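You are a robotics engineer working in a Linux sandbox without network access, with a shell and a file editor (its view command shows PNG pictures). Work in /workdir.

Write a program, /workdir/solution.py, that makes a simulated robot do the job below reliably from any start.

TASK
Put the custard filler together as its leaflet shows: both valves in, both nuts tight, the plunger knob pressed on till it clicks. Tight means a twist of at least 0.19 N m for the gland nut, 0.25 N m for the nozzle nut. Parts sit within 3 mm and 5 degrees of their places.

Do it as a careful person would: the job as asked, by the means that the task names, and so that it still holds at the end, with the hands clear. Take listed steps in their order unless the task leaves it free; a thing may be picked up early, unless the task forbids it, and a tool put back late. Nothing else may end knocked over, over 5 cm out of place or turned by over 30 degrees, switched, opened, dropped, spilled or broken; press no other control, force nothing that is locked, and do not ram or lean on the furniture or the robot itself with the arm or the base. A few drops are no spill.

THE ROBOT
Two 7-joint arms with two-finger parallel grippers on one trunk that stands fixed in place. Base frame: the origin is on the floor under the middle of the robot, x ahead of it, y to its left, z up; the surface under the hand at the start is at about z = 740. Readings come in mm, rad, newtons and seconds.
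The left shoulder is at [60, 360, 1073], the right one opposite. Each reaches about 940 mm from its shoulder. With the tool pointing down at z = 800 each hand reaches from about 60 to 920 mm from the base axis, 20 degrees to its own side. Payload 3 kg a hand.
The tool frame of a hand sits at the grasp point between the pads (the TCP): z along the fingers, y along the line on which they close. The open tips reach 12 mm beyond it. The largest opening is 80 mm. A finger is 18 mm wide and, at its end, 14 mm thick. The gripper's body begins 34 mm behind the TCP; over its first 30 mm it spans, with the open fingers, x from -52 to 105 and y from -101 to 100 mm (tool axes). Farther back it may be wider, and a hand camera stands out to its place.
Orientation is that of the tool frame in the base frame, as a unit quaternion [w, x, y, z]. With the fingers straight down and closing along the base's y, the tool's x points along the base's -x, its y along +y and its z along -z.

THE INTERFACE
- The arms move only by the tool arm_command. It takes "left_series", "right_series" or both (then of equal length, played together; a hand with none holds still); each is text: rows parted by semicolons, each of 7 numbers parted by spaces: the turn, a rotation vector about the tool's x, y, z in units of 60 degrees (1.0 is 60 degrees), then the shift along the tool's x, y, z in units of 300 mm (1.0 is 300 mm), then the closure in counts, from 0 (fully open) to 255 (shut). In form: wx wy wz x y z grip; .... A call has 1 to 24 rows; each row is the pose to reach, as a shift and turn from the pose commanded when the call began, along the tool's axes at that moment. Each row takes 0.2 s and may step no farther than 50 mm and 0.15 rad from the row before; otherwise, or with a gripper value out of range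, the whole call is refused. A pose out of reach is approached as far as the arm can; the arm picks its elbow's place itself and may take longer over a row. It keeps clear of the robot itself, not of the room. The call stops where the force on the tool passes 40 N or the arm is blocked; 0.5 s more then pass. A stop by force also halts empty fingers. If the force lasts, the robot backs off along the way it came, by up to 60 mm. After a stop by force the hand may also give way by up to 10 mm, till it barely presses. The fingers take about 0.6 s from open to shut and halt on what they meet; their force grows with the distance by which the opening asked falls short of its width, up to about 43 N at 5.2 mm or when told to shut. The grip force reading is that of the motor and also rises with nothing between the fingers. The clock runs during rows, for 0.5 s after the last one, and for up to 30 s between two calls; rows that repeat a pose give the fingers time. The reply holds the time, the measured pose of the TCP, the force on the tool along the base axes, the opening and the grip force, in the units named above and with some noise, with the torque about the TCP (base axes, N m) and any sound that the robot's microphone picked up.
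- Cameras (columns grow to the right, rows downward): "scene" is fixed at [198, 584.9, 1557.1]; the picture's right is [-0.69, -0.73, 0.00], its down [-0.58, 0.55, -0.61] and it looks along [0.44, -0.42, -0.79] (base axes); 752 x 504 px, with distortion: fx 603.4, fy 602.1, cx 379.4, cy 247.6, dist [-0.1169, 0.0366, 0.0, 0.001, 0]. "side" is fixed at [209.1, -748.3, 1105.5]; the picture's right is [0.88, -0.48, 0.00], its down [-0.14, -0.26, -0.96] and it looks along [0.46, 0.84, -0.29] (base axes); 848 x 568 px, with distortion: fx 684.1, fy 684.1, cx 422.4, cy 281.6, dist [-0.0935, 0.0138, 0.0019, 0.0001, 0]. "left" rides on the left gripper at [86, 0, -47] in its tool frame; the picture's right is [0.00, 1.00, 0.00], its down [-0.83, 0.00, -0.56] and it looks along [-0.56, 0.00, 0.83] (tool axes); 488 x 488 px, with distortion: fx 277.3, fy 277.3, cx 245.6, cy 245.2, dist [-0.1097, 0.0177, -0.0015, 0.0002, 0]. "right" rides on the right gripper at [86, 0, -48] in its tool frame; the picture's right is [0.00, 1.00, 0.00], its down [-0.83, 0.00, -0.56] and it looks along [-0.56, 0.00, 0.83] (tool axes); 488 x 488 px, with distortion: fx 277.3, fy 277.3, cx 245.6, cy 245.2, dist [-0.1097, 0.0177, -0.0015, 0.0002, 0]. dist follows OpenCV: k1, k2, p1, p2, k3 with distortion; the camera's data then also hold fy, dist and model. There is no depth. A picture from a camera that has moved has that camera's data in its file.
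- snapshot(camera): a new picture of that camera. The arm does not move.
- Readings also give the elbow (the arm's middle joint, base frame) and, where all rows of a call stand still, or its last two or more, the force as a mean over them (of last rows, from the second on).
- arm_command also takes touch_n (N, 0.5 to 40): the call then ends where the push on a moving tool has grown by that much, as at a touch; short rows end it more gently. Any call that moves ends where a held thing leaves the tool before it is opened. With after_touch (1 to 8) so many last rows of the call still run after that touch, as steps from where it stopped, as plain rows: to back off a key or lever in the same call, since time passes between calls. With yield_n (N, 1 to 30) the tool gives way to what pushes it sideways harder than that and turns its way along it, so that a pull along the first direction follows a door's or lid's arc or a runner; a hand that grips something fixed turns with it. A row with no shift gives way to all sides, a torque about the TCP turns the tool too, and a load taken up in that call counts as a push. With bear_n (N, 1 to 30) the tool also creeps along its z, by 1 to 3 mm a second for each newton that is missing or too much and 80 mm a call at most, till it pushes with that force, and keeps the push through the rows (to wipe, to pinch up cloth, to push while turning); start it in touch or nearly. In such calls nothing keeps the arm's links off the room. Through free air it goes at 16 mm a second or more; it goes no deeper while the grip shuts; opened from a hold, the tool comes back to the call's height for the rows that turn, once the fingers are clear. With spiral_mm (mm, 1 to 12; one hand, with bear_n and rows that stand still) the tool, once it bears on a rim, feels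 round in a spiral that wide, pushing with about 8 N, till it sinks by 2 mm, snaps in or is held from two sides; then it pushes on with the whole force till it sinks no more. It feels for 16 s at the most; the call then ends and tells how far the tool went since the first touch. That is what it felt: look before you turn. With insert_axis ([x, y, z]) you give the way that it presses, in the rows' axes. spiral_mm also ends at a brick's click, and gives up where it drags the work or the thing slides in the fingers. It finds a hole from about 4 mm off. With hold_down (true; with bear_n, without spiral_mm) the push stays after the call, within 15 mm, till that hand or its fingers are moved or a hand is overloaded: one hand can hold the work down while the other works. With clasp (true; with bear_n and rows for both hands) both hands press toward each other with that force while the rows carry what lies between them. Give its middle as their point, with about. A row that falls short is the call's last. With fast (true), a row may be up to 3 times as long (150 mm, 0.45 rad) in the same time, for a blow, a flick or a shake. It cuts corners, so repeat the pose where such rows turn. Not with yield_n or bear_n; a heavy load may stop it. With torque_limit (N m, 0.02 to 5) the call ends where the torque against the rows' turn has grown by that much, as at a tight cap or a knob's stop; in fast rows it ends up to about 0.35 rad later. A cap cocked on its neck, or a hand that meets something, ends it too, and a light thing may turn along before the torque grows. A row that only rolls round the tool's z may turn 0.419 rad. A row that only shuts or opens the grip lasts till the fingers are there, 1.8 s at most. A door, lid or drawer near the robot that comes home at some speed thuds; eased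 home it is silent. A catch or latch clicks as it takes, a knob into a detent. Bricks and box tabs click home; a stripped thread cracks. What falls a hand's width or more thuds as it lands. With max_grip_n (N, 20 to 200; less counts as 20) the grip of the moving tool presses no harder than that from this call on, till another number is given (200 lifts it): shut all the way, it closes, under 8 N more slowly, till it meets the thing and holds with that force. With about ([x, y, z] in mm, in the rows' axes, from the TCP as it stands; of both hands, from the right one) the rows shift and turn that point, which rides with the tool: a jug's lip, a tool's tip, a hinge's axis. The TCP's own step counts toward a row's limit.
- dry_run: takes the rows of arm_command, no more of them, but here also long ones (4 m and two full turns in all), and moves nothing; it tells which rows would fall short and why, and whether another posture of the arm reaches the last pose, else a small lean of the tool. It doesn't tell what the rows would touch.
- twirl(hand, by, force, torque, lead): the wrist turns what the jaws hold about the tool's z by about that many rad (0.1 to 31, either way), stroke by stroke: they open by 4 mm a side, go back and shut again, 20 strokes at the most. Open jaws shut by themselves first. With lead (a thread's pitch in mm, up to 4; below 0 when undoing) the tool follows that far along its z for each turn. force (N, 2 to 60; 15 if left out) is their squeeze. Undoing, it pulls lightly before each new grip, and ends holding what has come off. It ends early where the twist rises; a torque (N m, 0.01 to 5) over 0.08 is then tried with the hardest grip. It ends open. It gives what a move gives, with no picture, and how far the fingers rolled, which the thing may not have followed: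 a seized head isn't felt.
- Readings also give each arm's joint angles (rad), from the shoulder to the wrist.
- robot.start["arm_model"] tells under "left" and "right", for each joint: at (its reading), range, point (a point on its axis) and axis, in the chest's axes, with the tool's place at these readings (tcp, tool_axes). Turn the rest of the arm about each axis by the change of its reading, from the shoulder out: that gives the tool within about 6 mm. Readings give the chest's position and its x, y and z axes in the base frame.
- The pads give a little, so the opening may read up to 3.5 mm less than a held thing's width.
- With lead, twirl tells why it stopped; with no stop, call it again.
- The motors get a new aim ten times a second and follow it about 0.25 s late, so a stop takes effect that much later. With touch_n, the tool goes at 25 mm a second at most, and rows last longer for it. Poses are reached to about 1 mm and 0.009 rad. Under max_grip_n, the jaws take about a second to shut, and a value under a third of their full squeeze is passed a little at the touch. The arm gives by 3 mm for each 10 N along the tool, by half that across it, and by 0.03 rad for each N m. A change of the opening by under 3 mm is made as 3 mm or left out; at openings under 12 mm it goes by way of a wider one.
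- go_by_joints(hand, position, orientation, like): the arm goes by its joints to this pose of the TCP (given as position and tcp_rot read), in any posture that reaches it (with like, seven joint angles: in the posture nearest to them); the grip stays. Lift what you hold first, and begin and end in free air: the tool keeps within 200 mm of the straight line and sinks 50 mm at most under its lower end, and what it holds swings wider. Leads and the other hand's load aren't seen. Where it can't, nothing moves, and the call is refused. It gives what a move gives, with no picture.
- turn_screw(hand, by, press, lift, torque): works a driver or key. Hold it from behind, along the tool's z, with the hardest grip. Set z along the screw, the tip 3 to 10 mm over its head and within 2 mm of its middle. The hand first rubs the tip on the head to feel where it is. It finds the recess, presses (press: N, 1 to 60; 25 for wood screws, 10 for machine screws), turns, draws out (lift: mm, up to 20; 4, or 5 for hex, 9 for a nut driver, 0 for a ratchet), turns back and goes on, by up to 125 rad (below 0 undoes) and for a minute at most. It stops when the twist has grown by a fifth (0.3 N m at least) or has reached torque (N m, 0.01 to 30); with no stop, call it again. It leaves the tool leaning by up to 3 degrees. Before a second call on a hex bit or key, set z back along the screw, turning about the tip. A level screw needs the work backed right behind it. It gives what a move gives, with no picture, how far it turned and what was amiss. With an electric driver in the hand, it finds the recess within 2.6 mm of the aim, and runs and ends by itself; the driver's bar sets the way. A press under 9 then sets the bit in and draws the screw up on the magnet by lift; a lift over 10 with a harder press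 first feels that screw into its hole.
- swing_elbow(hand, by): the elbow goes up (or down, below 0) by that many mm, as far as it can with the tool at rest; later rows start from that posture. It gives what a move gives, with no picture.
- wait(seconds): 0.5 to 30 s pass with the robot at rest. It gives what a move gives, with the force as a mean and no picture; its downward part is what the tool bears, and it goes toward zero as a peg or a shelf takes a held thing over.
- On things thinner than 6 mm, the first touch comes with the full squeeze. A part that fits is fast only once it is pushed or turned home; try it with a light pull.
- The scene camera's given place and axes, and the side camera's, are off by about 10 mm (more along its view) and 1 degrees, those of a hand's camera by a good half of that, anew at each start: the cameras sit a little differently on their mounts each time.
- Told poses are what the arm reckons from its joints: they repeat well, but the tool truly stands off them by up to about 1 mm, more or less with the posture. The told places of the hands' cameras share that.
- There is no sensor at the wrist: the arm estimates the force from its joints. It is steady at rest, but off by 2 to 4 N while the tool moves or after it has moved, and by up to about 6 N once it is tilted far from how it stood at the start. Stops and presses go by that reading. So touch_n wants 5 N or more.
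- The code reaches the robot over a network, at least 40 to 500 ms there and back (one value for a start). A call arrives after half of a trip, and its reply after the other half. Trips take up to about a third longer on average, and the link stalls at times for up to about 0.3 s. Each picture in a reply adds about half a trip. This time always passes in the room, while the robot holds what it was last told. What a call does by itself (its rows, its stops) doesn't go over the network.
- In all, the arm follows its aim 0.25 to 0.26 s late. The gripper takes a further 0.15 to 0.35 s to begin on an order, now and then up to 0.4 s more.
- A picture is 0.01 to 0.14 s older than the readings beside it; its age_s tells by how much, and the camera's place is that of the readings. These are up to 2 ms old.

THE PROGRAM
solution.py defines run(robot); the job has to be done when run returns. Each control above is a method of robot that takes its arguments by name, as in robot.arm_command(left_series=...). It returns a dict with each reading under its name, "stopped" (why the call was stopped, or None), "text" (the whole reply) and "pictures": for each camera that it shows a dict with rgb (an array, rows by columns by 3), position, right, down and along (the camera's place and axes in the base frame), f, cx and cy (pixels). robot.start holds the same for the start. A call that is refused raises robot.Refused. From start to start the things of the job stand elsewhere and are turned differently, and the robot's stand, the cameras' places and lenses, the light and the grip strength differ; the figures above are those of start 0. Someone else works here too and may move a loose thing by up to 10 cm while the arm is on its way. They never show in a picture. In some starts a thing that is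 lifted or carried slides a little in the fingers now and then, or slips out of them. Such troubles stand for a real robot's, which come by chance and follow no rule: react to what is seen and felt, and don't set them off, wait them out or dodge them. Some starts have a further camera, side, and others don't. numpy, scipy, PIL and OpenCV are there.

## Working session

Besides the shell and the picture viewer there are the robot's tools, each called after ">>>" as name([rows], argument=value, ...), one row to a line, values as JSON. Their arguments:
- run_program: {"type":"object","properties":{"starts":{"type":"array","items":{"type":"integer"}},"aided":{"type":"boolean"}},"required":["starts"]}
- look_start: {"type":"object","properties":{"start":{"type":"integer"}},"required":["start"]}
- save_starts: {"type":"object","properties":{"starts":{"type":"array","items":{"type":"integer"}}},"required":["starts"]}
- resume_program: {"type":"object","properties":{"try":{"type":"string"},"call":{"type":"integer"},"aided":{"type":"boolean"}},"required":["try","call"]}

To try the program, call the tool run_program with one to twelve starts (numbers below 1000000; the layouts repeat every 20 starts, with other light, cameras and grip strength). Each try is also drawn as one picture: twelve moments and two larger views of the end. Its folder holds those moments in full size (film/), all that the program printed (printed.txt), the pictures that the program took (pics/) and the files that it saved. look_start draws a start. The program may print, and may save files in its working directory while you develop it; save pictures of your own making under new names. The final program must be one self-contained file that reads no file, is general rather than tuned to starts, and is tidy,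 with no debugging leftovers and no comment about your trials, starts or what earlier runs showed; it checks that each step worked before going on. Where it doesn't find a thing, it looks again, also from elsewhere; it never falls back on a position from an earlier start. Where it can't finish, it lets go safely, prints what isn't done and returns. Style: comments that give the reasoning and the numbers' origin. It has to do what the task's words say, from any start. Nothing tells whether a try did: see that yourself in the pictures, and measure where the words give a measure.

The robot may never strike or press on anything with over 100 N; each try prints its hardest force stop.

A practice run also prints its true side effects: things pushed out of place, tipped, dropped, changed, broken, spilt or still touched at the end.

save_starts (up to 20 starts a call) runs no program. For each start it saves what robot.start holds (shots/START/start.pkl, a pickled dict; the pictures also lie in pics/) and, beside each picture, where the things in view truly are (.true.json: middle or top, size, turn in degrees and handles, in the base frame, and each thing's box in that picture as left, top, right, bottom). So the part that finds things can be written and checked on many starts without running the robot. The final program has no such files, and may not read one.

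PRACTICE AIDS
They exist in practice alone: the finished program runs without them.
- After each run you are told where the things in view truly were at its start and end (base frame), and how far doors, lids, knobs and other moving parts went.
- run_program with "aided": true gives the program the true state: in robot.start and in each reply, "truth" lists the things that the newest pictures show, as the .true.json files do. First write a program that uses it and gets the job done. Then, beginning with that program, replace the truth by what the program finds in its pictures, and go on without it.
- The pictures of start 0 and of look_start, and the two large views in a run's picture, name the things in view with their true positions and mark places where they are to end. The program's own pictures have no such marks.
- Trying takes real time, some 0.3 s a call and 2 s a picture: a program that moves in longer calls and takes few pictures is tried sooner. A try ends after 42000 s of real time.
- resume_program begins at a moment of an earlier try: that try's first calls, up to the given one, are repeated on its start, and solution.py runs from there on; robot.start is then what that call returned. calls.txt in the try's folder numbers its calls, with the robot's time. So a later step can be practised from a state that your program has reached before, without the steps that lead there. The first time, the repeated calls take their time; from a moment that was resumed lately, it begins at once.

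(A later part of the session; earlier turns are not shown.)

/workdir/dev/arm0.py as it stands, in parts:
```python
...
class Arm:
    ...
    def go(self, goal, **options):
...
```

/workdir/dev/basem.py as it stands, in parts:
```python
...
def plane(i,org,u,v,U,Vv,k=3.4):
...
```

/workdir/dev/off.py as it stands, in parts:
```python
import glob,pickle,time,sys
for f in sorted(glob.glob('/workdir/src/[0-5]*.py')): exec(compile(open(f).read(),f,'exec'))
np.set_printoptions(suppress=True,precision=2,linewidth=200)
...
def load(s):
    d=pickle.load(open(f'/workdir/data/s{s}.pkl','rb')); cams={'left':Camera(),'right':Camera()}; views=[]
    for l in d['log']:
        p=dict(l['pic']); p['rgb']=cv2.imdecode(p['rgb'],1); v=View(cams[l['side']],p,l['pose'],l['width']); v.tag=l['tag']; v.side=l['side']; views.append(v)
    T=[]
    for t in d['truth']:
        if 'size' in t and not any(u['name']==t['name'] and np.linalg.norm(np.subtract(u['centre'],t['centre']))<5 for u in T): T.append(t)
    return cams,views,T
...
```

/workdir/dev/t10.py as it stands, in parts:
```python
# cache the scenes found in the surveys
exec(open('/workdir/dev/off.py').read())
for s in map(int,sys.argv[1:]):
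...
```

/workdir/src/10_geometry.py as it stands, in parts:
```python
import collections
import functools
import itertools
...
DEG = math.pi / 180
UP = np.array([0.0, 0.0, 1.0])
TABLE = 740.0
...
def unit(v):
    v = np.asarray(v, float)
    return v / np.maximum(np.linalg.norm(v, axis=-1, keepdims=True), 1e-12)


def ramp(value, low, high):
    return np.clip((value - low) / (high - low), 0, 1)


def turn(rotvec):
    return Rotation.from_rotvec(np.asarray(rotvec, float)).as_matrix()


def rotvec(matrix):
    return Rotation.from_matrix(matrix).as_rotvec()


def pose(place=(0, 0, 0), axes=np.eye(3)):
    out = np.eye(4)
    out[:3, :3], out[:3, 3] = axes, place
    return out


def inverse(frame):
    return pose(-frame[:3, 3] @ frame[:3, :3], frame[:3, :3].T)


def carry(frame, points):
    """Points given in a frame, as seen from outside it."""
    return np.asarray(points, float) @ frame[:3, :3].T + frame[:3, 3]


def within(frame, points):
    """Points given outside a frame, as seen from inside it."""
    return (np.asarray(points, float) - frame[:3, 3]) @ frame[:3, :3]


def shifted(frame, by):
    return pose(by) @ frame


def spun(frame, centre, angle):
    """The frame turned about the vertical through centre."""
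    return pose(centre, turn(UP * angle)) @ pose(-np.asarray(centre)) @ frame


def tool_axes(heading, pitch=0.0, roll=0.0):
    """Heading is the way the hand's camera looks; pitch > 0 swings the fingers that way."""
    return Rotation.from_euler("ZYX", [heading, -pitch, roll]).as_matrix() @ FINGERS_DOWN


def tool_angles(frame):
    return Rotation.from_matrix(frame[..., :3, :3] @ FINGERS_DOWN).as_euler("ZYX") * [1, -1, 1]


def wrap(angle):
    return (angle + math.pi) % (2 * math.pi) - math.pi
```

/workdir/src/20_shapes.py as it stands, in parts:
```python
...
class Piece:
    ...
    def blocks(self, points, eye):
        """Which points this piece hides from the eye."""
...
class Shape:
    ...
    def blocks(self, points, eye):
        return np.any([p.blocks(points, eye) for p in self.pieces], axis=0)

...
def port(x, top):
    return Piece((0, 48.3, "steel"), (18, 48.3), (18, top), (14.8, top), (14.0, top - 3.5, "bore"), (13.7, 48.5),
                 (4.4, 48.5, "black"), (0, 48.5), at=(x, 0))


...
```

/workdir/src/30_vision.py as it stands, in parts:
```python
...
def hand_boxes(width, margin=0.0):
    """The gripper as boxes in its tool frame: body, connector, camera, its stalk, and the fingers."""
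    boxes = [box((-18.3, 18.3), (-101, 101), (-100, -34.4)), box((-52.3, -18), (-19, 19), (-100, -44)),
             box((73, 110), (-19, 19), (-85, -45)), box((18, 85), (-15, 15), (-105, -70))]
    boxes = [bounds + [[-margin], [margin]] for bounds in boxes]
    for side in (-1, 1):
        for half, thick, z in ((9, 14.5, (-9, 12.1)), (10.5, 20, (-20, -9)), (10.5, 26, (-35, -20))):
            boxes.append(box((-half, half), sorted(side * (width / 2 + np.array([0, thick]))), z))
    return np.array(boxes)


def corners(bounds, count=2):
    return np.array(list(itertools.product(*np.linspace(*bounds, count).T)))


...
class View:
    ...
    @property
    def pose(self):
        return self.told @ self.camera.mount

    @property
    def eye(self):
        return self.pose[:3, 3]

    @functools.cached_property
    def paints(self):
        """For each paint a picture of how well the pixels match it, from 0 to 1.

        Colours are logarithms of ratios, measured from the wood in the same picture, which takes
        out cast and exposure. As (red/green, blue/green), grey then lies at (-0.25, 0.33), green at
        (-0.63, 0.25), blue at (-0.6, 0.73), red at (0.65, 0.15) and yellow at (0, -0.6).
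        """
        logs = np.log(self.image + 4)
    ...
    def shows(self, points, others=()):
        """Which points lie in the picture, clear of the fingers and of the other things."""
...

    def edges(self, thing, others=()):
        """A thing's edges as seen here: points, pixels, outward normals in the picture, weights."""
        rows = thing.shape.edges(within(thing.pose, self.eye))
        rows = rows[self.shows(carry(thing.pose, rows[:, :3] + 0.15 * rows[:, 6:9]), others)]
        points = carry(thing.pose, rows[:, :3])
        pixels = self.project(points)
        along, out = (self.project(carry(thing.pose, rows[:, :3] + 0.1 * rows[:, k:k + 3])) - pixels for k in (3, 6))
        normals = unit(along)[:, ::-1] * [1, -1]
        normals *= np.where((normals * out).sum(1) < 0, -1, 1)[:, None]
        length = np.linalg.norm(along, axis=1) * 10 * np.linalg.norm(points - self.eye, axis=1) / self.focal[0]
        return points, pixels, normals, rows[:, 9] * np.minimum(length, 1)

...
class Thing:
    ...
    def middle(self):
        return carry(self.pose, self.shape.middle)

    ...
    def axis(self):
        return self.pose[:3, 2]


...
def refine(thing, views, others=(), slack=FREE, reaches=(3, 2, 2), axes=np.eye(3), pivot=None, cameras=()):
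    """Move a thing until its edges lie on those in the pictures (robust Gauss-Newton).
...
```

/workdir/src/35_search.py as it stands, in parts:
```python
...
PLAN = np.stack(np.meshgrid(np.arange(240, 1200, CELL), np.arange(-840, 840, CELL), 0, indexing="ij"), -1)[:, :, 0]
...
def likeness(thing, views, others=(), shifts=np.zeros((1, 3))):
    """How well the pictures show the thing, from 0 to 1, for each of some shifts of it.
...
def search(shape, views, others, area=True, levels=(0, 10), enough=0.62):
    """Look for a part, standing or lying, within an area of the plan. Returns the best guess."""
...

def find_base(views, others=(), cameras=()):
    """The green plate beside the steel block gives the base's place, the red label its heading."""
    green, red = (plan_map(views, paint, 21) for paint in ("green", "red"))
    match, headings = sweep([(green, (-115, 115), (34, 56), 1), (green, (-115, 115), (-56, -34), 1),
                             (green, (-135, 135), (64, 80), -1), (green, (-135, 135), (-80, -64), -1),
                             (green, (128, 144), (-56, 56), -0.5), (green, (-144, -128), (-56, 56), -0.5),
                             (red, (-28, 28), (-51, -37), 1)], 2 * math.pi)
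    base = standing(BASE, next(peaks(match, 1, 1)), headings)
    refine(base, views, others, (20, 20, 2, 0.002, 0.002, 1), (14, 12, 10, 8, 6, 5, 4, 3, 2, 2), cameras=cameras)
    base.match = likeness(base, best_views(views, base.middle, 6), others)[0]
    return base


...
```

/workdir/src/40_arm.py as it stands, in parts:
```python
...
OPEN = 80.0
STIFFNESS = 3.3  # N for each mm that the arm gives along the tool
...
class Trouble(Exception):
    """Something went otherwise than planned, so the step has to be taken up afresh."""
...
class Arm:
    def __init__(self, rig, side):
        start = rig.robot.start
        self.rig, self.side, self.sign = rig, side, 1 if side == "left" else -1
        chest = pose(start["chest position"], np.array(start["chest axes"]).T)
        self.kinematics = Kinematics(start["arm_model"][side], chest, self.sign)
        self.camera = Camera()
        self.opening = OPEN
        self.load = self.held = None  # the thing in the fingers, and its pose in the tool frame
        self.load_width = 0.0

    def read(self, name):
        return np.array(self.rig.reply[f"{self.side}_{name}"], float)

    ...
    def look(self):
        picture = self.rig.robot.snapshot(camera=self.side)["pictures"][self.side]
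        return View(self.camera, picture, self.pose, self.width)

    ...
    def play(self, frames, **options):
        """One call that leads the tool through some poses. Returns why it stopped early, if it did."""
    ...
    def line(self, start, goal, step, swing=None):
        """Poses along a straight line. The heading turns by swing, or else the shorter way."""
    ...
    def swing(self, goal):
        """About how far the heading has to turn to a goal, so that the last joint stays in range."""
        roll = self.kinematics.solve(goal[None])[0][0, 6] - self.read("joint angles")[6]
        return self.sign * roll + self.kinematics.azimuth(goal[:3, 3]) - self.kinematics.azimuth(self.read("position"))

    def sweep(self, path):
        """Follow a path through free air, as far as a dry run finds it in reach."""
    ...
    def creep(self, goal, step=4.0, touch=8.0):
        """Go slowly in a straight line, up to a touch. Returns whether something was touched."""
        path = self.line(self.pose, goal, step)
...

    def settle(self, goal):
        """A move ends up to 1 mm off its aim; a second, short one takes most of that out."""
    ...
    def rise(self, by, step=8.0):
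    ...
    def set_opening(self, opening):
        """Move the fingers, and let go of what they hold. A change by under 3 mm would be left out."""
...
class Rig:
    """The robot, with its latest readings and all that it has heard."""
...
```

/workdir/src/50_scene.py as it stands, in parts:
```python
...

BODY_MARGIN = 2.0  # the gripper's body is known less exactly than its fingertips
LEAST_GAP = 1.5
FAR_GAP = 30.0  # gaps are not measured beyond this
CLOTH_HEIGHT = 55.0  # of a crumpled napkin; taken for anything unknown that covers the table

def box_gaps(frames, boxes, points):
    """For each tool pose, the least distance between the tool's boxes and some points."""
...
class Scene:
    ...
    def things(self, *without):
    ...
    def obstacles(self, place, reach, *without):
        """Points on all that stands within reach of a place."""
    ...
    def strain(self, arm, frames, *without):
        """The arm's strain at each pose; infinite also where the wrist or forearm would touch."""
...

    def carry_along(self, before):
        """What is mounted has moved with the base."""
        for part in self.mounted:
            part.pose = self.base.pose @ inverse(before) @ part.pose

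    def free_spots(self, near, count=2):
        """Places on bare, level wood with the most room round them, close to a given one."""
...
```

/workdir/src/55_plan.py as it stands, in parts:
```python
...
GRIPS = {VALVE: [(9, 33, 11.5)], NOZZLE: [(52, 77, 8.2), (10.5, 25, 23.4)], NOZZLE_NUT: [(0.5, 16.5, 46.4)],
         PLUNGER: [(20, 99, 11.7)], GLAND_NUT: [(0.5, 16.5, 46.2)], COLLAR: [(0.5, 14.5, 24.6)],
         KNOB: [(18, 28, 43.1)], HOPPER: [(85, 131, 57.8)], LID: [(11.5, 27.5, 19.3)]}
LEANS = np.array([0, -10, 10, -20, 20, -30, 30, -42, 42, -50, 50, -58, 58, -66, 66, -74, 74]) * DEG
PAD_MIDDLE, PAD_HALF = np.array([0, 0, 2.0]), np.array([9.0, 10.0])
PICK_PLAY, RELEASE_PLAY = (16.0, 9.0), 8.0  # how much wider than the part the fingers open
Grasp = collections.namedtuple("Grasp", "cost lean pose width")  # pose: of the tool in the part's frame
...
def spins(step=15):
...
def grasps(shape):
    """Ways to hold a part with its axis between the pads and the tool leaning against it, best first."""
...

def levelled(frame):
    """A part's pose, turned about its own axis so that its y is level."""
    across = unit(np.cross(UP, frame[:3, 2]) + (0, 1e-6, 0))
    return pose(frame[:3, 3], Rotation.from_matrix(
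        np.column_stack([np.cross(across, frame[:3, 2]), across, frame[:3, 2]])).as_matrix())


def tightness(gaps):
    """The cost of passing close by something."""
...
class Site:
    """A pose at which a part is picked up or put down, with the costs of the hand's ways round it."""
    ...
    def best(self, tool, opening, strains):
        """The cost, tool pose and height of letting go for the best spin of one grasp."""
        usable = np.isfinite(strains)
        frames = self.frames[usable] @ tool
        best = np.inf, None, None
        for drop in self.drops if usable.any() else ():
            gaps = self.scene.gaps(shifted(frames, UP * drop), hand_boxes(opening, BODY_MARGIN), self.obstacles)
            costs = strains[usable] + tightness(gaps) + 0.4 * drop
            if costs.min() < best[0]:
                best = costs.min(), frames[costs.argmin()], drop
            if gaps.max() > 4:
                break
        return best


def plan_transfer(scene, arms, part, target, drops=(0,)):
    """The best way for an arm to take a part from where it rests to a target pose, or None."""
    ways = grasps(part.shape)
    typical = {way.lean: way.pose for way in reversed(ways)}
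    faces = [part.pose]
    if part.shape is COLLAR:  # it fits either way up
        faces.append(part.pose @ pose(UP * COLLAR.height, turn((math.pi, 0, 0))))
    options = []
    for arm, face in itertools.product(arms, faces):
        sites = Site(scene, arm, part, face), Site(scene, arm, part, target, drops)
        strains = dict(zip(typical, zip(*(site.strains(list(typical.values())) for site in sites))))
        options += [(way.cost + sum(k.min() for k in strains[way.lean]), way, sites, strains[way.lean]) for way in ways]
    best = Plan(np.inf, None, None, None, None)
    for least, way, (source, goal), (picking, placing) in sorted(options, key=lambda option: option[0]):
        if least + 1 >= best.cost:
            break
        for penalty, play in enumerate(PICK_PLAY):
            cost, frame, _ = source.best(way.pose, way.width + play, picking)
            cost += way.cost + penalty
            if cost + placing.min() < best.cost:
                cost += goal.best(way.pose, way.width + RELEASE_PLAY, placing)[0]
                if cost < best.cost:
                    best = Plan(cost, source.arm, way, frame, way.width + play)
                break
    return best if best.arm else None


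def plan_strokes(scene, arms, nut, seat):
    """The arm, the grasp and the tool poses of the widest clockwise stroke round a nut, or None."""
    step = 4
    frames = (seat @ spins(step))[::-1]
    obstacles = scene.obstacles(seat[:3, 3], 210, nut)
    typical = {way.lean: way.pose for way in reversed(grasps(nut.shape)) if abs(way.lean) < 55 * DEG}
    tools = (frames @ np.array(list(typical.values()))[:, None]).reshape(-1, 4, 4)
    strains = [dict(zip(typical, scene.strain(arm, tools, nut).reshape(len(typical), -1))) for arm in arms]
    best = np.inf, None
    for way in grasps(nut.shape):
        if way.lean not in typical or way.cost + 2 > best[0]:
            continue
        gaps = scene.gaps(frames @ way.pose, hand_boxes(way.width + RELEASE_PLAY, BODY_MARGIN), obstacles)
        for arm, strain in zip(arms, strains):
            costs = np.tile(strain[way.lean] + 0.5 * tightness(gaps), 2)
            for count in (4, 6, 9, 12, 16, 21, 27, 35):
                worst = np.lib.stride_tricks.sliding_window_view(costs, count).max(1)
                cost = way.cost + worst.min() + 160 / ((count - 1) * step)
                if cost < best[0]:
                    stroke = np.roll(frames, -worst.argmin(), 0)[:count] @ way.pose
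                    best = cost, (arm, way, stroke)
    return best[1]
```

```bash
cd /workdir; cat > src/60_job.py <<'E'


# ---------------------------------------------------------------- the job

INLET, BARREL, OUTLET = -82.0, 0.0, 82.0  # along the base
THREAD_LEAD = 2.0

# A part goes in at a port. Heights are those of its foot above the table: rest is where it stops
# under a light push, and home where it ends. It may be let go from drops mm above its rest.
Step = collections.namedtuple("Step", "shape port rest home drops finish twist", defaults=((0,), None, None))
STEPS = (
    Step(VALVE, INLET, 48.3, 48.3, (0, 3, 6, 9), "press"),
    Step(VALVE, OUTLET, 48.3, 48.3, (0, 3, 6, 9), "press"),
    Step(NOZZLE, OUTLET, 63.6, 63.6),
    Step(NOZZLE_NUT, OUTLET, 66.5, 60.5, (0, 3), "screw", 0.25),
    Step(PLUNGER, BARREL, 48.3, 48.3, (0, 4, 8)),
    Step(GLAND_NUT, BARREL, 107.4, 101.5, (0, 3), "screw", 0.19),
    Step(COLLAR, BARREL, 118.5, 118.5, (0, 3, 6)),
    Step(KNOB, BARREL, 134.7, 133.7, (0,), "press"),
    Step(HOPPER, INLET, 49.7, 49.7),
    Step(LID, INLET, 174.5, 174.5))

# Camera places (x, y to the arm's side), headings (to that side) and pitches that cover the table.
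SURVEY = ((560, 500, -90, -25), (720, 400, -150, -25), (600, 280, -90, -25), (690, 90, -130, -25),
          (480, 100, -40, -20), (480, 330, 0, -10))
SURVEY_HEIGHT = 1100.0  # the fingertips then pass over the leaflet, the tallest thing
CAMERA_PLACE, CAMERA_LOOK = np.array([86, 0, -47.0]), unit([-0.563, 0, 0.826])  # in the tool frame
MOVED_BY = 100.0  # how far someone may shift a thing unseen
ATTEMPTS = 12


def lookout(place, distance, heading, pitch):
    """The tool pose at which the camera looks at a place from a distance."""
    axes = tool_axes(heading, pitch)
    return pose(place - axes @ (CAMERA_PLACE + distance * CAMERA_LOOK), axes)


def believable(thing, views=6):
    """Whether a match is good enough. Bright steel mirrors the table and never matches as well as paint."""
    return thing.match > (0.45 if thing.shape in (NOZZLE, PLUNGER) else 0.55) * views / (views + 0.3)


def apart(one, other, at=(0, 0, 0)):
    """The distance between two poses at a point of theirs, and the angle between their z axes."""
    return np.linalg.norm(carry(one, at) - carry(other, at)), math.acos(min(1, one[:3, 2] @ other[:3, 2]))


class Job:
    def __init__(self, robot):
        self.rig, self.scene = Rig(robot), None
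        self.arms = self.rig.arms
        self.done = []

    # ---- getting about

    def travel(self, arm, goal, descend=True):
        """Go up, across at the lowest height that is safe, and down to the goal (or stay up there)."""
        for other in self.arms:
            if other is not arm and not other.parked:
                self.park(other)
        self.cross(arm, goal, descend)
        arm.parked = False

    def park(self, arm):
        self.cross(arm, pose((470, 540 * arm.sign, 1070), tool_axes(0)))
        arm.parked = True

    def cross(self, arm, goal, descend=True):
        start = arm.pose
        for height in np.arange(max(start[2, 3], goal[2, 3]), 1160, 10):
            first, last = (shifted(frame, UP * (height - frame[2, 3])) for frame in (start, goal))
            across = arm.line(first, last, 40, arm.swing(last))
            if self.scene is None or self.scene.passable(arm, np.array([first, *across])):
                break
        else:
            raise Trouble("there is no clear way")
        if height > start[2, 3] + 1:
            arm.sweep(arm.line(start, first, 20))
        arm.sweep(across)
        if descend and height > goal[2, 3] + 1:
            arm.sweep(arm.line(last, goal, 20))

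    # ---- looking

    def survey(self):
        views = []
        for arm in self.arms:
            for x, y, heading, pitch in SURVEY:
                place = np.array([x, y * arm.sign, SURVEY_HEIGHT])
                with contextlib.suppress(Trouble):
                    self.travel(arm, lookout(place, 0, heading * arm.sign * DEG, pitch * DEG))
                views.append(arm.look())
        return views

    def look_round(self, arm, place, distance):
        """Up to three views of a place, from well apart and from above all that may stand there."""
        frames = np.array([lookout(place, distance + back, heading * DEG, pitch * DEG) for back in (0, 50)
                           for heading in range(0, 360, 15) for pitch in (3, -12, -25)])
        gaps = self.scene.gaps(frames, arm.boxes(), self.scene.obstacles(place, np.inf))
        costs = self.scene.strain(arm, frames) + np.where((gaps > 25) & (frames[:, 2, 3] > TABLE + 195), 0, np.inf)
        costs += (frames[:, 2, 3] - TABLE) / 100
        views = []
        while len(views) < 3 and np.isfinite(costs.min()):
            frame = frames[costs.argmin()]
            between = np.abs(wrap(tool_angles(frames)[:, 0] - tool_angles(frame)[0]))
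            costs += np.where(between < 25 * DEG, np.inf, 3 * ramp(between, 110 * DEG, 25 * DEG))
            with contextlib.suppress(Trouble):
                self.travel(arm, frame)
                views.append(arm.look())
        return views

    def take_stock(self):
        """Find everything. The base, seen from all round, also tells how the cameras sit."""
        cameras = [arm.camera for arm in self.arms]
        for _ in range(3):
            for camera in cameras:
                camera.mount = np.eye(4)
            views = self.survey()
            self.scene = Scene(views, cameras)
            for arm in reversed(self.arms):
                views += self.look_round(arm, self.scene.base.middle, 235)
            self.scene = Scene(views, cameras)
            if believable(self.scene.base):
                break
        else:
            raise Trouble("the filler's base was not found")
        # Plain colours first: once known, they no longer pass for the harder, grey parts.
        for shape in (LID, KNOB, NOZZLE_NUT, COLLAR, VALVE, VALVE, HOPPER, GLAND_NUT, PLUNGER, NOZZLE):
            part = search(shape, views, self.scene.things(), self.scene.area)
            part.lost = not believable(part)
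            self.scene.parts.append(part)

    def find_again(self, thing):
        """Look for a thing round its last place, then all over the table."""
        scene, place = self.scene, np.r_[thing.middle[:2], TABLE + 20]
        thing.lost, views = True, []
        for arm in sorted(self.arms, key=lambda arm: arm.parked - arm.sign * place[1] / 150):
            if len(views) < 2 and not arm.load:
                views += self.look_round(arm, place, 270)
        for reach in (200, np.inf):
            if thing is scene.base:
                found = find_base(views, [t for t in scene.things() if t not in scene.mounted])
            else:
                area = np.maximum(scene.area, 0.6 * scene.top) * (np.linalg.norm(PLAN - place * (1, 1, 0), axis=2) < reach)
                found = search(thing.shape, views, scene.things(), area, (0, 10, 21, 48))
            if believable(found, min(len(views), 6)):
                scene.move(thing, found.pose)
                thing.lost = False
                return
            views += self.survey() if reach < np.inf else []
        raise Trouble(f"the {thing.shape.name} is nowhere to be seen")

    def follow(self, thing, view):
        """Fit a resting thing afresh in a new picture; it is lost if the picture does not bear it out."""
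        others = self.scene.things(thing)
        if view.share(thing, others) < 0.25:
            return
        found = Thing(thing.shape, thing.pose)
        shifts = np.array(list(itertools.product(range(-6, 7), range(-6, 7), [0])))
        match = likeness(found, [view], others, shifts) - 0.01 * np.linalg.norm(shifts, axis=1)
        found.pose = shifted(found.pose, shifts[match.argmax()])
        slack = (3, 3, 0.05, 0.0005, 0.0005, 0.05) if thing is self.scene.base else (3, 3, 0.1, 0.003, 0.003, 0.003)
        refine(found, [view], others, slack, (5, 3, 2, 2))
        found.match = likeness(found, [view], others)[0]
        if not believable(found, view.share(found, others)):
            thing.lost = True
            raise Trouble(f"the {thing.shape.name} is not where it was")
        self.scene.move(thing, found.pose)

    def follow_load(self, arm, view):
        """Fit the pose of the part in the fingers, which may have slid or turned between the pads."""
        part, others, axes = arm.load, self.scene.things(arm.load), arm.pose[:3, :3]
        pivot = UP * within(arm.held, PAD_MIDDLE)[2]
        steady = Thing(part.shape, part.pose)
        refine(steady, [view], others, (0.2, 0.1, 0.1, 0.002, 0.004, 0.002), (3, 2, 2), axes, pivot)
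        guesses = []
        shifts = np.array(list(itertools.product(range(-6, 7, 2), [0], range(-6, 15, 2)))) @ axes.T
        for tilt in np.arange(-20, 21, 5) * DEG:
            guess = Thing(part.shape, arm.pose @ pose(PAD_MIDDLE, turn((0, tilt, 0))) @ pose(-PAD_MIDDLE) @ arm.held)
            match = likeness(guess, [view], others, shifts)
            guesses.append((match.max(), shifted(guess.pose, shifts[match.argmax()])))
        slid = [Thing(part.shape, frame) for _, frame in sorted(guesses, key=lambda guess: -guess[0])[:2]]
        for guess in slid:
            refine(guess, [view], others, (3, 0.1, 3, 0.002, 0.1, 0.002), (5, 3, 2, 2), axes, pivot)
        for guess in (steady, *slid):
            guess.match = likeness(guess, [view], others)[0]
        # One picture tells depth poorly, so a slide is believed only if it fits clearly better.
        best = max(steady, *slid, key=lambda guess: guess.match + 0.04 * (guess is steady))
        part.pose, part.match, arm.held = best.pose, best.match, inverse(arm.pose) @ best.pose

    # ---- handling

    def seat(self, step, height):
        return self.scene.base.pose @ pose((step.port, 0, height))

    def pick(self, part, plan):
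        arm, planned = plan.arm, part.pose
        self.travel(arm, shifted(plan.frame, UP * 85), descend=False)
        arm.set_opening(plan.opening)
        for lift in (35, 0):
            self.follow(part, arm.look())
            if apart(part.pose, planned, part.shape.middle)[0] > 4:
                raise Trouble(f"the {part.shape.name} has shifted")
            goal = part.pose @ inverse(planned) @ plan.frame
            if arm.creep(shifted(goal, UP * max(lift, 6)), 5.0):
                raise Trouble("the hand touched something on its way down")
        arm.settle(shifted(goal, UP * 6))
        if arm.creep(goal, 1.5):
            arm.rise(1.5)
        arm.opening = 0
        arm.play([arm.pose] * 3)
        if not -5 < arm.width - plan.grasp.width < 2:
            width, part.lost = arm.width, True
            arm.set_opening(plan.opening)
            raise Trouble(f"the fingers closed to {width:.0f} mm on the {part.shape.name}")
        # The pads centre the part between them and set its axis in their plane.
        held = inverse(arm.pose) @ goal @ inverse(plan.grasp.pose)
        arm.held = shifted(inverse(plan.grasp.pose), (held[:3, 3] - inverse(plan.grasp.pose)[:3, 3]) * (1, 0, 1))
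        arm.load, arm.load_width = part, arm.width

    def aim(self, arm, target, drops=(0,)):
        """The best pose for the load at a target, given how it sits in the fingers, and the drop."""
        site, tool = Site(self.scene, arm, arm.load, target, drops), inverse(arm.held)
        cost, frame, drop = site.best(tool, arm.load_width + RELEASE_PLAY + 1, site.strains([tool])[0])
        return None if frame is None else (frame @ arm.held, drop)

    def let_go(self, arm, unloaded):
        """Take the push off first, or the arm would spring down as the fingers open."""
        if arm.push - unloaded > 3:
            arm.rise((arm.push - unloaded - 2) / STIFFNESS)
        part = arm.load
        arm.set_opening(arm.load_width + RELEASE_PLAY + 1)
        arm.rise(max(55, part.pose[2, 3] + part.shape.height + 30 - arm.pose[2, 3]))

    def insert(self, arm, step, target, drop):
        """Line the load up over its port, lower it until it rests, and let go."""
        scene, part = self.scene, arm.load
        target = inverse(scene.base.pose) @ target
        entry = scene.obstacles(self.seat(step, 0)[:3, 3], 25, part)[:, 2].max() - TABLE - step.rest

        def tool(lift):
            return scene.base.pose @ shifted(target, UP * lift) @ inverse(arm.held)

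        self.travel(arm, tool(entry + 35), descend=False)
        planned = tool(0)
        for lift in (entry + 12, entry + 3):
            view = arm.look()
            self.follow(scene.base, view)
            self.follow_load(arm, view)
            shift, tilt = apart(tool(0), planned)
            if shift > 4 or tilt > 4 * DEG:
                raise Trouble(f"the {part.shape.name} is not held as planned")
            if arm.creep(tool(lift), 4.0):
                raise Trouble(f"the {part.shape.name} touched something above its place")
        arm.settle(tool(entry + 3))
        unloaded = arm.push
        arm.creep(tool(drop if drop else -2.5), 1.3)
        short = part.pose[2, 3] - TABLE - step.rest - drop
        if short > (9 if part.shape is VALVE else 2.5):
            arm.rise(entry + 15 - short - drop)
            raise Trouble(f"the {part.shape.name} stopped {short:.0f} mm short")
        self.let_go(arm, unloaded)
        part.pose = self.seat(step, step.rest)
        scene.mounted.append(part)

    def set_down(self, arm, target):
        part = arm.load
        self.travel(arm, shifted(target, UP * 40) @ inverse(arm.held), descend=False)
        self.follow_load(arm, arm.look())
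        if not arm.creep(shifted(target, UP * 5) @ inverse(arm.held), 4.0):
            unloaded = arm.push
            arm.creep(shifted(target, UP * -3) @ inverse(arm.held), 1.0, 6.0)
            self.let_go(arm, unloaded)
            part.lost = True

    def press(self, part, step):
        """Push a part home with the shut fingertips."""
        tools = []
        for lean in LEANS[np.abs(LEANS) < 35 * DEG]:
            axes = tool_axes(0, lean)
            tools.append(pose(UP * part.shape.height - axes @ (9 * np.sign(lean), 0, 12.1), axes))
        options = []
        for arm in self.arms:
            site = Site(self.scene, arm, part, self.seat(step, step.home))
            for rank, (tool, strains) in enumerate(zip(tools, site.strains(tools))):
                cost, frame, _ = site.best(tool, 0, strains)
                options.append((cost + 0.3 * rank + arm.parked, arm, frame))
        _, arm, frame = min(options, key=lambda option: option[0])
        if frame is None:
            raise Trouble(f"the {part.shape.name} is out of reach")
        frame = inverse(self.scene.base.pose) @ frame
        self.travel(arm, shifted(self.scene.base.pose @ frame, UP * 45), descend=False)
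        self.follow(self.scene.base, arm.look())
        arm.set_opening(0)
        frame = self.scene.base.pose @ frame
        if not arm.creep(shifted(frame, UP * 10), 4.0):
            arm.creep(shifted(frame, UP * -14), 1.0, 28.0)
        short = arm.pose[2, 3] - frame[2, 3]
        arm.rise(60)
        if short > 2:
            raise Trouble(f"the {part.shape.name} stands {short:.0f} mm proud")

    def screw(self, nut, step):
        """Turn a nut down in strokes, until the twist stops the hand."""
        plan = plan_strokes(self.scene, self.arms, nut, self.seat(step, step.home))
        if plan is None:
            raise Trouble(f"there is no room to turn the {nut.shape.name}")
        arm, way, first, span = plan
        opening, travel = way.width + RELEASE_PLAY, step.rest - step.home
        turned = 0.0

        def tool(angle):
            height = step.home + max(0, travel - THREAD_LEAD * turned / (2 * math.pi))
            return self.seat(step, height) @ pose(axes=turn(UP * angle)) @ way.pose

        def arc(angle):
            return np.linspace(0, angle, max(2, math.ceil(abs(angle) / 0.12)) + 1)[1:]

        self.travel(arm, shifted(tool(first), UP * 60), descend=False)
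        arm.set_opening(opening)
        self.follow(self.scene.base, arm.look())
        if arm.creep(tool(first)):
            raise Trouble("the hand touched something on its way down")
        arm.settle(tool(first))
        tight = 0
        while tight < 2 and turned < 2 * math.pi * (travel / THREAD_LEAD + 1):
            arm.opening = 0
            arm.play([arm.pose] * 2)
            before = arm.pose
            centre = (before @ inverse(way.pose))[:3, 3]
            rows = [shifted(spun(before, centre, -k), -UP * (0.7 + THREAD_LEAD * k / (2 * math.pi))) for k in arc(span)]
            stop = arm.play(rows, torque_limit=0.45)
            angle = -rotvec(arm.pose[:3, :3] @ before[:3, :3].T)[2]
            turned += angle
            arm.play([arm.pose] * 3)
            twist = arm.read("torque")[2]
            arm.set_opening(opening)
            twist -= arm.read("torque")[2]
            self.note("stroke", round(turned / DEG), round(angle / DEG), stop, round(twist, 2))
            tight = tight + 1 if stop and twist > step.twist else 0
            arm.play([tool(first - angle + k) for k in arc(angle)] + [tool(first)])
        arm.rise(70)

    def note(self, *words):
        pass

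    # ---- the steps

    def plan(self, part, step):
        """A grasp that takes a part to its seat, or else to a place on the table from which one does."""
        seat = self.seat(step, step.rest)
        plan = plan_transfer(self.scene, self.arms, part, seat, step.drops)
        if plan:
            return plan, None
        for rest in self.resting_places(part):
            plan = plan_transfer(self.scene, self.arms, part, rest)
            with self.scene.supposing(part, rest):
                if plan and plan_transfer(self.scene, self.arms, part, seat, step.drops):
                    return plan, rest
        raise Trouble(f"no grasp takes the {part.shape.name} to its place")

    def resting_places(self, part):
        for spot in self.scene.free_spots(np.array([580, 0.3 * part.middle[1]])):
            for tilt in (0, LYING.get(part.shape, 0)):
                for heading in (0, 90, -90, 45, -45) if tilt else (0,):
                    axes = turn(UP * heading * DEG) @ turn([0, tilt * DEG, 0])
                    yield pose(spot - (axes @ part.shape.middle) * (1, 1, 0) - UP * (part.shape.hull @ axes[2]).min(), axes)

    def advance(self, part, step):
        """Do the next thing that a step needs. Returns whether the step is done."""
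        scene = self.scene
        if scene.base.lost:
            self.find_again(scene.base)
        if part in scene.mounted:
            if step.finish:
                getattr(self, step.finish)(part, step)
            part.pose = self.seat(step, step.home)
            return True
        arm = next((arm for arm in self.arms if arm.load), None)
        if arm is None:
            if part.lost:
                self.find_again(part)
            plan, rest = self.plan(part, step)
            self.pick(part, plan)
            arm = plan.arm
        else:
            rest = None
        aim = None if rest is not None else self.aim(arm, self.seat(step, step.rest), step.drops)
        if aim:
            self.insert(arm, step, *aim)
            return False
        for rest in self.resting_places(part) if rest is None else [rest]:
            aim = self.aim(arm, rest)
            if aim:
                self.set_down(arm, aim[0])
                return False
        raise Trouble(f"there is nowhere to put the {part.shape.name}")

    def assemble(self):
        self.take_stock()
        for step in STEPS:
            # Of the two valves, each port takes the one on its own side.
            side = self.seat(step, 0)[1, 3] - self.scene.base.pose[1, 3]
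            part = max((p for p in self.scene.parts if p.shape is step.shape and p not in self.scene.mounted),
                       key=lambda p: side * p.middle[1])
            for _ in range(ATTEMPTS):
                try:
                    if self.advance(part, step):
                        break
                except Trouble as trouble:
                    print(f"Trying again: {trouble}.")
            else:
                raise Trouble(f"the {step.shape.name} could not be fitted")
            self.done.append(step)


def run(robot):
    job = Job(robot)
    try:
        job.assemble()
    except Trouble as trouble:
        print(f"Not finished: {trouble}.")
    for arm in job.arms:
        job.park(arm)
E
python - <<'E'
def sub(f,a,b):
    s=open('/workdir/src/'+f).read(); assert a in s,(f,a); open('/workdir/src/'+f,'w').write(s.replace(a,b))
sub('10_geometry.py',"import functools","import contextlib\nimport functools")
sub('40_arm.py',"self.opening = OPEN\n","self.opening, self.parked = OPEN, False\n")
sub('50_scene.py','''    def carry_along(self, before):
        """What is mounted has moved with the base."""
        for part in self.mounted:
            part.pose = self.base.pose @ inverse(before) @ part.pose
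''','''    def passable(self, arm, path):
        """Whether a path clears everything, also if someone has shifted one of the tall things."""
        boxes = arm.boxes()
        tips = np.vstack([corners(bounds) for bounds in boxes]) @ path[:, :3, :3].swapaxes(1, 2) + path[:, None, :3, 3]
        for thing in self.things(arm.load, *self.furniture):
            near = np.linalg.norm(tips[..., :2] - thing.middle[:2], axis=2) < thing.shape.size + MOVED_BY
            if (near & (tips[..., 2] < carry(thing.pose, thing.shape.cloud)[:, 2].max() + 12)).any():
                return False
        return self.gaps(path, boxes, self.obstacles(path[0, :3, 3], np.inf, arm.load)).min() > 20

    def move(self, thing, frame):
        """Note a thing's new pose. What is mounted on the base goes with it."""
        for part in self.mounted if thing is self.base else ():
            part.pose = frame @ inverse(thing.pose) @ part.pose
        thing.pose = frame

    @contextlib.contextmanager
    def supposing(self, thing, frame):
        before, thing.pose = thing.pose, frame
        yield
        thing.pose = before
''')
sub('50_scene.py',"CLOTH_HEIGHT =","MOVED_BY = 100.0  # how far someone may shift a thing unseen\nCLOTH_HEIGHT =")
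sub('60_job.py',"MOVED_BY = 100.0  # how far someone may shift a thing unseen\n","")
sub('30_vision.py','''    def edges(self, thing, others=()):''','''    def share(self, thing, others=()):
        """How much of a thing's near side the picture shows."""
        skin = thing.shape.skin[::len(thing.shape.skin) // 250 + 1]
        spots, eye = skin[:, :3] + 0.3 * skin[:, 3:], within(thing.pose, self.eye)
        near = ((unit(eye - spots) * skin[:, 3:]).sum(1) > 0.3) & ~thing.shape.blocks(spots, eye)
        return self.shows(carry(thing.pose, spots[near]), others).sum() / max(1, near.sum())

    def edges(self, thing, others=()):''')
sub('35_search.py',"\n\n\ndef find_base","\nLYING = {VALVE: 104, NOZZLE: 98, PLUNGER: 94.5, HOPPER: 90}\n\n\ndef find_base")
sub('55_plan.py','''"""The arm, the grasp and the tool poses of the widest clockwise stroke round a nut, or None."""
    step = 4
    frames = (seat @ spins(step))[::-1]''','''"""The arm, the grasp, and the first angle and the span of the best stroke round a nut; or None."""
    step = 4
    frames = seat @ spins(step)''')
sub('55_plan.py','''                    stroke = np.roll(frames, -worst.argmin(), 0)[:count] @ way.pose
                    best = cost, (arm, way, stroke)''','''                    span = (count - 1) * step * DEG
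                    best = cost, (arm, way, worst.argmin() * step * DEG + span, span)''')
s=open('/workdir/dev/off.py').read().replace("[0-5]*.py","[0-6]*.py")
open('/workdir/dev/off.py','w').write(s)
E
cat > dev/t11.py <<'E'
# plan all steps on the cached scenes
exec(open('/workdir/dev/off.py').read())
class FakeRobot:
    def __init__(s,n): s.start=dict(arm_model=pickle.load(open(f'/workdir/data/s{n}.pkl','rb'))['model'],**{'chest position':[0,0,1073],'chest axes':np.eye(3)})
def job_of(s):
    job=Job(FakeRobot(s)); d=pickle.load(open(f'/workdir/data/scene{s}.pkl','rb')); sc=job.scene=Scene.__new__(Scene)
    dec=lambda t:Thing(globals()[t[0]],t[1])
    sc.base=dec(d['base']); sc.furniture=[dec(t) for t in d['furniture']]; sc.leaflet=sc.furniture[0]; sc.parts=[dec(t) for t in d['parts']]; sc.mounted=[]
    for k in ('top','covered','cloth','area'): setattr(sc,k,d[k])
    return job
def plan_all(s):
    job=job_of(s); sc=job.scene; out=[]; t0=time.process_time()
    for step in STEPS:
        side=job.seat(step,0)[1,3]-sc.base.pose[1,3]
        part=max((p for p in sc.parts if p.shape is step.shape and p not in sc.mounted),key=lambda p:side*p.middle[1])
        tilt=round(math.acos(min(1,part.axis[2]))/DEG); w=(step.shape.name[:3] if step.shape is not NOZZLE_NUT else 'nut')+(f'^{tilt}' if tilt>4 else '')
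        try:
            plan,rest=job.plan(part,step)
            if rest is not None: w+=f'[via {plan.arm.side[0]}{plan.grasp.lean/DEG:.0f} {rest[:2,3].round().astype(int).tolist()} z{rest[2,2]:.0f}]'; part.pose=rest; plan,rest=job.plan(part,step)
            arm=plan.arm; arm.load=part; arm.held=inverse(plan.grasp.pose); arm.load_width=plan.grasp.width-1
            aim=job.aim(arm,job.seat(step,step.rest),step.drops); arm.load=None
            w+=f':{arm.side[0]}{plan.grasp.lean/DEG:.0f}'+(f'/c{plan.cost:.0f}' if plan.cost>4 else '')+('/NOAIM' if not aim else f'/d{aim[1]}' if aim[1] else '')
        except Trouble: w+=':FAIL'
        part.pose=job.seat(step,step.home); sc.mounted.append(part)
        if step.finish=='screw':
            p=plan_strokes(sc,job.arms,part,part.pose); w+='(NOSTROKE)' if p is None else f'({p[0].side[0]}{p[1].lean/DEG:.0f},{p[3]/DEG:.0f})'
        out.append(w)
    print(s,' '.join(out),'t%.0f'%(time.process_time()-t0),flush=True)
if __name__=='__main__':
    for s in map(int,sys.argv[1:]): plan_all(s)
E
export OPENBLAS_NUM_THREADS=1; python dev/t11.py 100 101
```

```text
100 val:r0/c4/d3 val^104:r58/c15/d9 noz:r0 nut:r-50/c6(r-42,80) plu:l0 gla:l0(l0,136) col:r0 kno:r0 hop:l0 lid:l0 t20
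101 val:l0/c4/d3 val:r30/c6 noz:r30 nut:r-30/c9/d3(NOSTROKE) plu^95:FAIL gla:l0(l0,136) col:r10/c4 kno:r10 hop:l0 lid:l0 t25
```

```bash
cd /workdir; export OPENBLAS_NUM_THREADS=1; cat > dev/t12.py <<'E'
exec(open('/workdir/dev/t11.py').read().split("if __name__")[0])
s=int(sys.argv[1]); job=job_of(s); sc=job.scene
used=[]
for step in STEPS[:4]:
    part=[p for p in sc.parts if p.shape is step.shape and p not in used][0]; used.append(part); part.pose=job.seat(step,step.home)
nut=part; frames=nut.pose@spins(4); obs=sc.obstacles(nut.pose[:3,3],210,nut)
print(nut.pose[:3,3])
for lean in sorted(LEANS):
    ways=[w for w in grasps(NOZZLE_NUT) if w.lean==lean]
    if not ways or lean>0: continue
    G=np.array([sc.gaps(frames@w.pose,hand_boxes(w.width+8,2),obs) for w in ways]); k=np.argmax((G>=1.5).sum(1)-0.01*np.arange(len(G))); w=ways[k]
    print('%4d'%round(lean/DEG),len(ways),'cost %.1f best %.1f'%(w.cost,ways[0].cost),w.pose[:3,3])
    print('   gap ',''.join('.' if g<1.5 else str(min(9,int(g))) for g in G[k]))
    for a in job.arms: print('   %-4s'%a.side[0],''.join('.' if not np.isfinite(g) else str(min(9,int(g*3))) for g in sc.strain(a,frames@w.pose,nut)))
E
python dev/t12.py 101; python dev/t12.py 100 | grep -A1 cost
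```

```text
[839.71   5.27 800.92]
 -74 58 cost 5.4 best 2.9 [-7.08  0.   14.19]
   gap  249999876554444556782...............................................3999999887777788962...
   l    ..............................43......................334.................................
   r    ...................................................................34.....................
 -66 57 cost 5.2 best 2.7 [ 1.83  0.   21.31]
   gap  689999987888879999961.12...........................................289999999999999999973.2
   l    .............................321.....................11123................................
   r    .....................................................44............224....................
 -58 58 cost 3.7 best 2.4 [ 4.7   0.   21.56]
   gap  999999999999999999995372...........................................27999999999999999999637
   l    .............................321...................0000123................................
   r    ...................................................1111134444......123....................
 -50 58 cost 4.7 best 2.2 [10.53  0.   10.36]
   gap  778887788778788878786572...........................................27788877878887878887758
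   l    .............................321......33...........0000123................................
   r    ...................................................0000013333......123....................
 -42 59 cost 4.2 best 2.0 [ 4.34  0.   21.99]
   gap  77777777777777777777762.............................................2677777777777777777777
   l    ..............................32.......332100000000000112.................................
   r    ...........................................21100000000000233.......34.....................
 -30 59 cost 3.9 best 1.7 [ 7.    0.   19.95]
   gap  1111111111111111111111...............1...............1...............111111111111111111111
   l    ........................................311000000001112...................................
   r    .............................................22111000000012...............................
 -20 51 cost 1.4 best 1.4 [ 0.68  0.   13.24]
   gap  ..........................................................................................
   l    .........................................43333............................................
   r    ..........................................................................................
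 -10 53 cost 1.2 best 1.2 [ 0.35  0.   13.33]
   gap  ..........................................................................................
   l    ..........................................................................................
   r    ..........................................................................................
   0 55 cost 0.9 best 0.9 [ 0.    0.   11.07]
   gap  ..........................................................................................
   l    ..........................................................................................
   r    ..........................................................................................
 -74 58 cost 2.9 best 2.9 [7.92 0.   9.62]
   gap  99999999999999999999999972.......................................2799999999999999999999999
--
 -66 57 cost 2.8 best 2.7 [7.83 0.   9.88]
   gap  9989999899899898999899983.........................................389999989898998998999899
--
 -58 58 cost 4.8 best 2.4 [10.7   0.    7.85]
   gap  6666666666666666666666661.........................................166666666666666666666666
--
 -50 58 cost 4.7 best 2.2 [10.53  0.   10.36]
   gap  778887788778788878788772...........................................27788877878887878887888
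--
 -42 59 cost 4.2 best 2.0 [ 4.34  0.   21.99]
   gap  77777777777777777777762.............................................2677777777777777777777
--
 -30 59 cost 3.9 best 1.7 [ 7.    0.   19.95]
   gap  1111111111111111111111...............1...............1...............111111111111111111111
--
 -20 51 cost 1.4 best 1.4 [ 0.68  0.   13.24]
   gap  ..........................................................................................
--
 -10 53 cost 1.2 best 1.2 [ 0.35  0.   13.33]
   gap  ..........................................................................................
--
   0 55 cost 0.9 best 0.9 [ 0.    0.   11.07]
   gap  ..........................................................................................
```

```bash
cd /workdir; export OPENBLAS_NUM_THREADS=1; python - <<'E'
def sub(f,a,b):
    s=open('/workdir/src/'+f).read(); assert a in s,(f,a); open('/workdir/src/'+f,'w').write(s.replace(a,b))
s=open('/workdir/src/55_plan.py').read()
a=s.index('@functools.cache'); b=s.index('def levelled')
s=s[:a]+'''def grip_pose(height, lean, across=0.0):
    """The tool in a part's frame, leaning against its axis, with the pads' middle at some height."""
    axes = tool_axes(0, lean)
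    return pose((across, 0, height) - axes @ PAD_MIDDLE, axes)


@functools.cache
def grasps(shape, lean, fine=1):
    """Ways to hold a part at one lean, with its axis between the pads; the best first."""
    found = []
    for low, high, width in GRIPS[shape]:
        ways = []
        heights = np.arange(high + 6, low - 4, -min(6, (high - low) / 7) / fine)
        for across, height in itertools.product(np.arange(-9, 9.1, 3 / fine), heights):
            frame = grip_pose(height, lean, across)
            # The hold is the length of the line of contact, which counts less near a pad's border.
            contact = within(frame, UP * np.arange(low, high, 0.5)[:, None]) - PAD_MIDDLE
            hold = 0.5 * ramp((PAD_HALF - np.abs(contact[:, ::2])).min(1), 0, 4).sum()
            if hold > 3:
                cost = 12 / min(hold, 13) + 0.01 * abs(across) + 1.5 * min(abs(lean), 1.0)
                ways.append(Grasp(cost, lean, frame, width))
        gaps = box_gaps(np.array([way.pose for way in ways]), hand_boxes(width + 4, BODY_MARGIN), shape.cloud)
        found += [way for way, gap in zip(ways, gaps) if gap >= LEAST_GAP]
    return sorted(found, key=lambda grasp: grasp.cost)


'''+s[b:]
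s=s.replace("LEANS = np.array([0, -10, 10, -20, 20, -30, 30, -42, 42, -50, 50, -58, 58, -66, 66, -74, 74]) * DEG",
"LEANS = np.r_[0, np.outer((10, 20, 30, 40, 50, 58, 66, 74, 90, 105, 120, 135, 160), (-1, 1)).ravel(), 180] * DEG")
s=s.replace('''    ways = grasps(part.shape)
    typical = {way.lean: way.pose for way in reversed(ways)}
''','''    typical = [grip_pose(GRIPS[part.shape][0][1] - 8, lean) for lean in LEANS]
''')
s=s.replace('''        strains = dict(zip(typical, zip(*(site.strains(list(typical.values())) for site in sites))))
        options += [(way.cost + sum(k.min() for k in strains[way.lean]), way, sites, strains[way.lean]) for way in ways]
''','''        for lean, *strains in zip(LEANS, *(site.strains(typical) for site in sites)):
            least = sum(strain.min() for strain in strains)
            if np.isfinite(least):
                options += [(way.cost + least, way, sites, strains) for way in grasps(part.shape, lean)]
''')
a=s.index('def plan_strokes')
s=s[:a]+'''def plan_strokes(scene, arms, nut, seat):
    """The arm, the grasp, and the first angle and the span of the best stroke round a nut; or None.

    The nozzle's tip has to pass beside the palm, so the hand leans on its nut, and then the
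    barrel leaves it as little as 10 degrees to turn in when it has to lean that way for reach.
    """
    step = 2
    frames = seat @ spins(step)
    obstacles = scene.obstacles(seat[:3, 3], 170, nut)
    best = np.inf, None
    for lean in np.array([0, 10, -10, 20, -22, -26, -30, -36, -44]) * DEG:
        if 1.5 * abs(lean) + 3 > best[0]:
            break
        strains = [scene.strain(arm, frames @ grip_pose(12, lean), nut) for arm in arms]
        reached = np.isfinite(strains).any(0)
        for way in grasps(nut.shape, lean, 2) if reached.any() else ():
            boxes = hand_boxes(way.width + RELEASE_PLAY, BODY_MARGIN)
            if way.cost + 2 > best[0] or scene.gaps(frames[:1] @ way.pose, boxes, core)[0] < LEAST_GAP:
                continue
            gaps = np.zeros(len(frames))
            gaps[reached] = scene.gaps(frames[reached] @ way.pose, boxes, obstacles)
            for arm, strain in zip(arms, strains):
                costs = np.tile(strain + 0.5 * tightness(gaps), 2)
                for span in (8, 10, 12, 14, 18, 24, 32, 44, 60, 80, 104, 136):
                    worst = np.lib.stride_tricks.sliding_window_view(costs, span // step + 1).max(1)
                    cost = way.cost + worst.min() + 120 / span
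                    if cost < best[0]:
                        best = cost, (arm, way, (worst.argmin() * step + span) * DEG, span * DEG)
    return best[1]
'''
s=s.replace("    best = np.inf, None\n    for lean in np.array([0, 10","    core = scene.obstacles(seat[:3, 3], 20, nut)  # stands the same way to the hand at any angle\n    best = np.inf, None\n    for lean in np.array([0, 10")
open('/workdir/src/55_plan.py','w').write(s)
sub('50_scene.py','BODY_MARGIN = 2.0','BODY_MARGIN = 1.0')
sub('30_vision.py','box((-18.3, 18.3), (-101, 101), (-100, -34.4))','box((-17.8, 17.8), (-101, 101), (-100, -34.4))')
sub('60_job.py','66.5, 60.5, (0, 3), ','66.5, 60.5, (0, 3, 6, 9), ')
E
python -m cProfile -s cumtime dev/t11.py 101 106 | head -32 | cut -c1-200
```

```text
101 val:l0/c4 val:r30/c6/d3 noz:r30 nut:r-30/c7(r-26,8) plu^95:FAIL gla:l0(l0,136) col:r10/c5 kno:r10 hop:l0 lid:l0 t16
106 val:l0 val:l0/c4 noz:l0 nut:l-40/c6(l-30,44) plu:l0 gla^19:r0(l0,136) col:r0/c4 kno:r10 hop:l0 lid:l0 t23
         9099968 function calls (9085339 primitive calls) in 38.862 seconds

   Ordered by: cumulative time

   ncalls  tottime  percall  cumtime  percall filename:lineno(function)
    386/1    0.004    0.000   38.867   38.867 {built-in method builtins.exec}
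        1    0.000    0.000   38.867   38.867 t11.py:1(<module>)
        2    0.001    0.001   38.335   19.167 t11.py:11(plan_all)
    15845    1.325    0.000   26.423    0.002 50_scene.py:51(gaps)
       20    0.002    0.000   23.258    1.163 60_job.py:348(plan)
       32    0.042    0.001   23.244    0.726 55_plan.py:95(plan_transfer)
    10250    6.306    0.001   20.670    0.002 50_scene.py:12(box_gaps)
     9123    0.171    0.000   14.881    0.002 55_plan.py:80(best)
        4    0.098    0.024   14.767    3.692 55_plan.py:123(plan_strokes)
   104404    1.030    0.000    9.296    0.000 {built-in method builtins.sum}
   410000    8.258    0.000    8.258    0.000 50_scene.py:19(<genexpr>)
      195    0.407    0.002    8.131    0.042 50_scene.py:62(strain)
      195    0.565    0.003    7.345    0.038 40_arm.py:37(solve)
      155    0.012    0.000    7.338    0.047 55_plan.py:67(strains)
      204    0.000    0.000    7.116    0.035 55_plan.py:104(<genexpr>)
     3120    0.724    0.000    3.335    0.001 10_geometry.py:32(rotvec)
   158450    0.775    0.000    3.265    0.000 30_vision.py:16(corners)
   421797    2.629    0.000    2.629    0.000 {method 'reduce' of 'numpy.ufunc' objects}
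     3315    1.776    0.001    2.518    0.001 40_arm.py:26(forward)
     3267    2.186    0.001    2.215    0.001 _linalg.py:1689(svd)
   158566    1.261    0.000    2.178    0.000 function_base.py:26(linspace)
    47588    0.033    0.000    1.761    0.000 fromnumeric.py:51(_wrapfunc)
    10250    0.007    0.000    1.620    0.000 fromnumeric.py:2018(nonzero)
    10250    1.601    0.000    1.601    0.000 {method 'nonzero' of 'numpy.ndarray' objects}
    10250    1.506    0.000    1.506    0.000 {method 'at' of 'numpy.ufunc' objects}
```

```bash
cd /workdir; export OPENBLAS_NUM_THREADS=1; cat > dev/t12.py <<'E'
exec(open('/workdir/dev/t11.py').read().split("if __name__")[0])
s=int(sys.argv[1]); job=job_of(s); sc=job.scene
part=[p for p in sc.parts if p.shape is globals()[sys.argv[2]] and p.axis[2]<.9][0]
print(part.pose[:3,3],part.axis, 'leaflet',sc.leaflet.pose[:3,3],sc.leaflet.pose[:3,0],within(sc.leaflet.pose,part.middle))
for arm in job.arms:
    site=Site(sc,arm,part,part.pose)
    S=site.strains([grip_pose(GRIPS[part.shape][0][1]-8,l) for l in LEANS]); S2=site.strains([grip_pose(GRIPS[part.shape][0][0]+8,l) for l in LEANS])
    for l,st,st2 in zip(LEANS,S,S2):
        if np.isfinite(st).any() or np.isfinite(st2).any():
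            r=[site.best(w.pose,w.width+9,np.minimum(st,st2))[0] for w in grasps(part.shape,l)]
            print(arm.side,round(l/DEG),np.nonzero(np.isfinite(st))[0],np.nonzero(np.isfinite(st2))[0],len(r),np.isfinite(r).sum(),min(r))
E
python dev/t12.py 101 PLUNGER; python - <<'E'
import cv2,pickle,numpy as np
d=pickle.load(open('/workdir/data/s101.pkl','rb'))
ims=[cv2.imdecode(d['log'][k]['pic']['rgb'],1)[:,:,::-1] for k in (1,5)]
cv2.imwrite('/workdir/pics/a.png',np.hstack(ims))
E
```

```text
[819.95 233.26 754.72] [ 1.   -0.04 -0.08] leaflet [924.89 266.48 742.98] [-0.03 -1.    0.  ] [ 37.01 -18.99  51.29]
left -105 [] [13 14] 78 2 2.6113222404045473
left 105 [] [1 2] 78 4 2.4596635229527495
left -120 [] [13 14] 49 1 3.1981515076930105
left 120 [] [1 2] 52 0 inf
left -135 [] [14] 8 0 inf
left 135 [] [2] 31 0 inf
```

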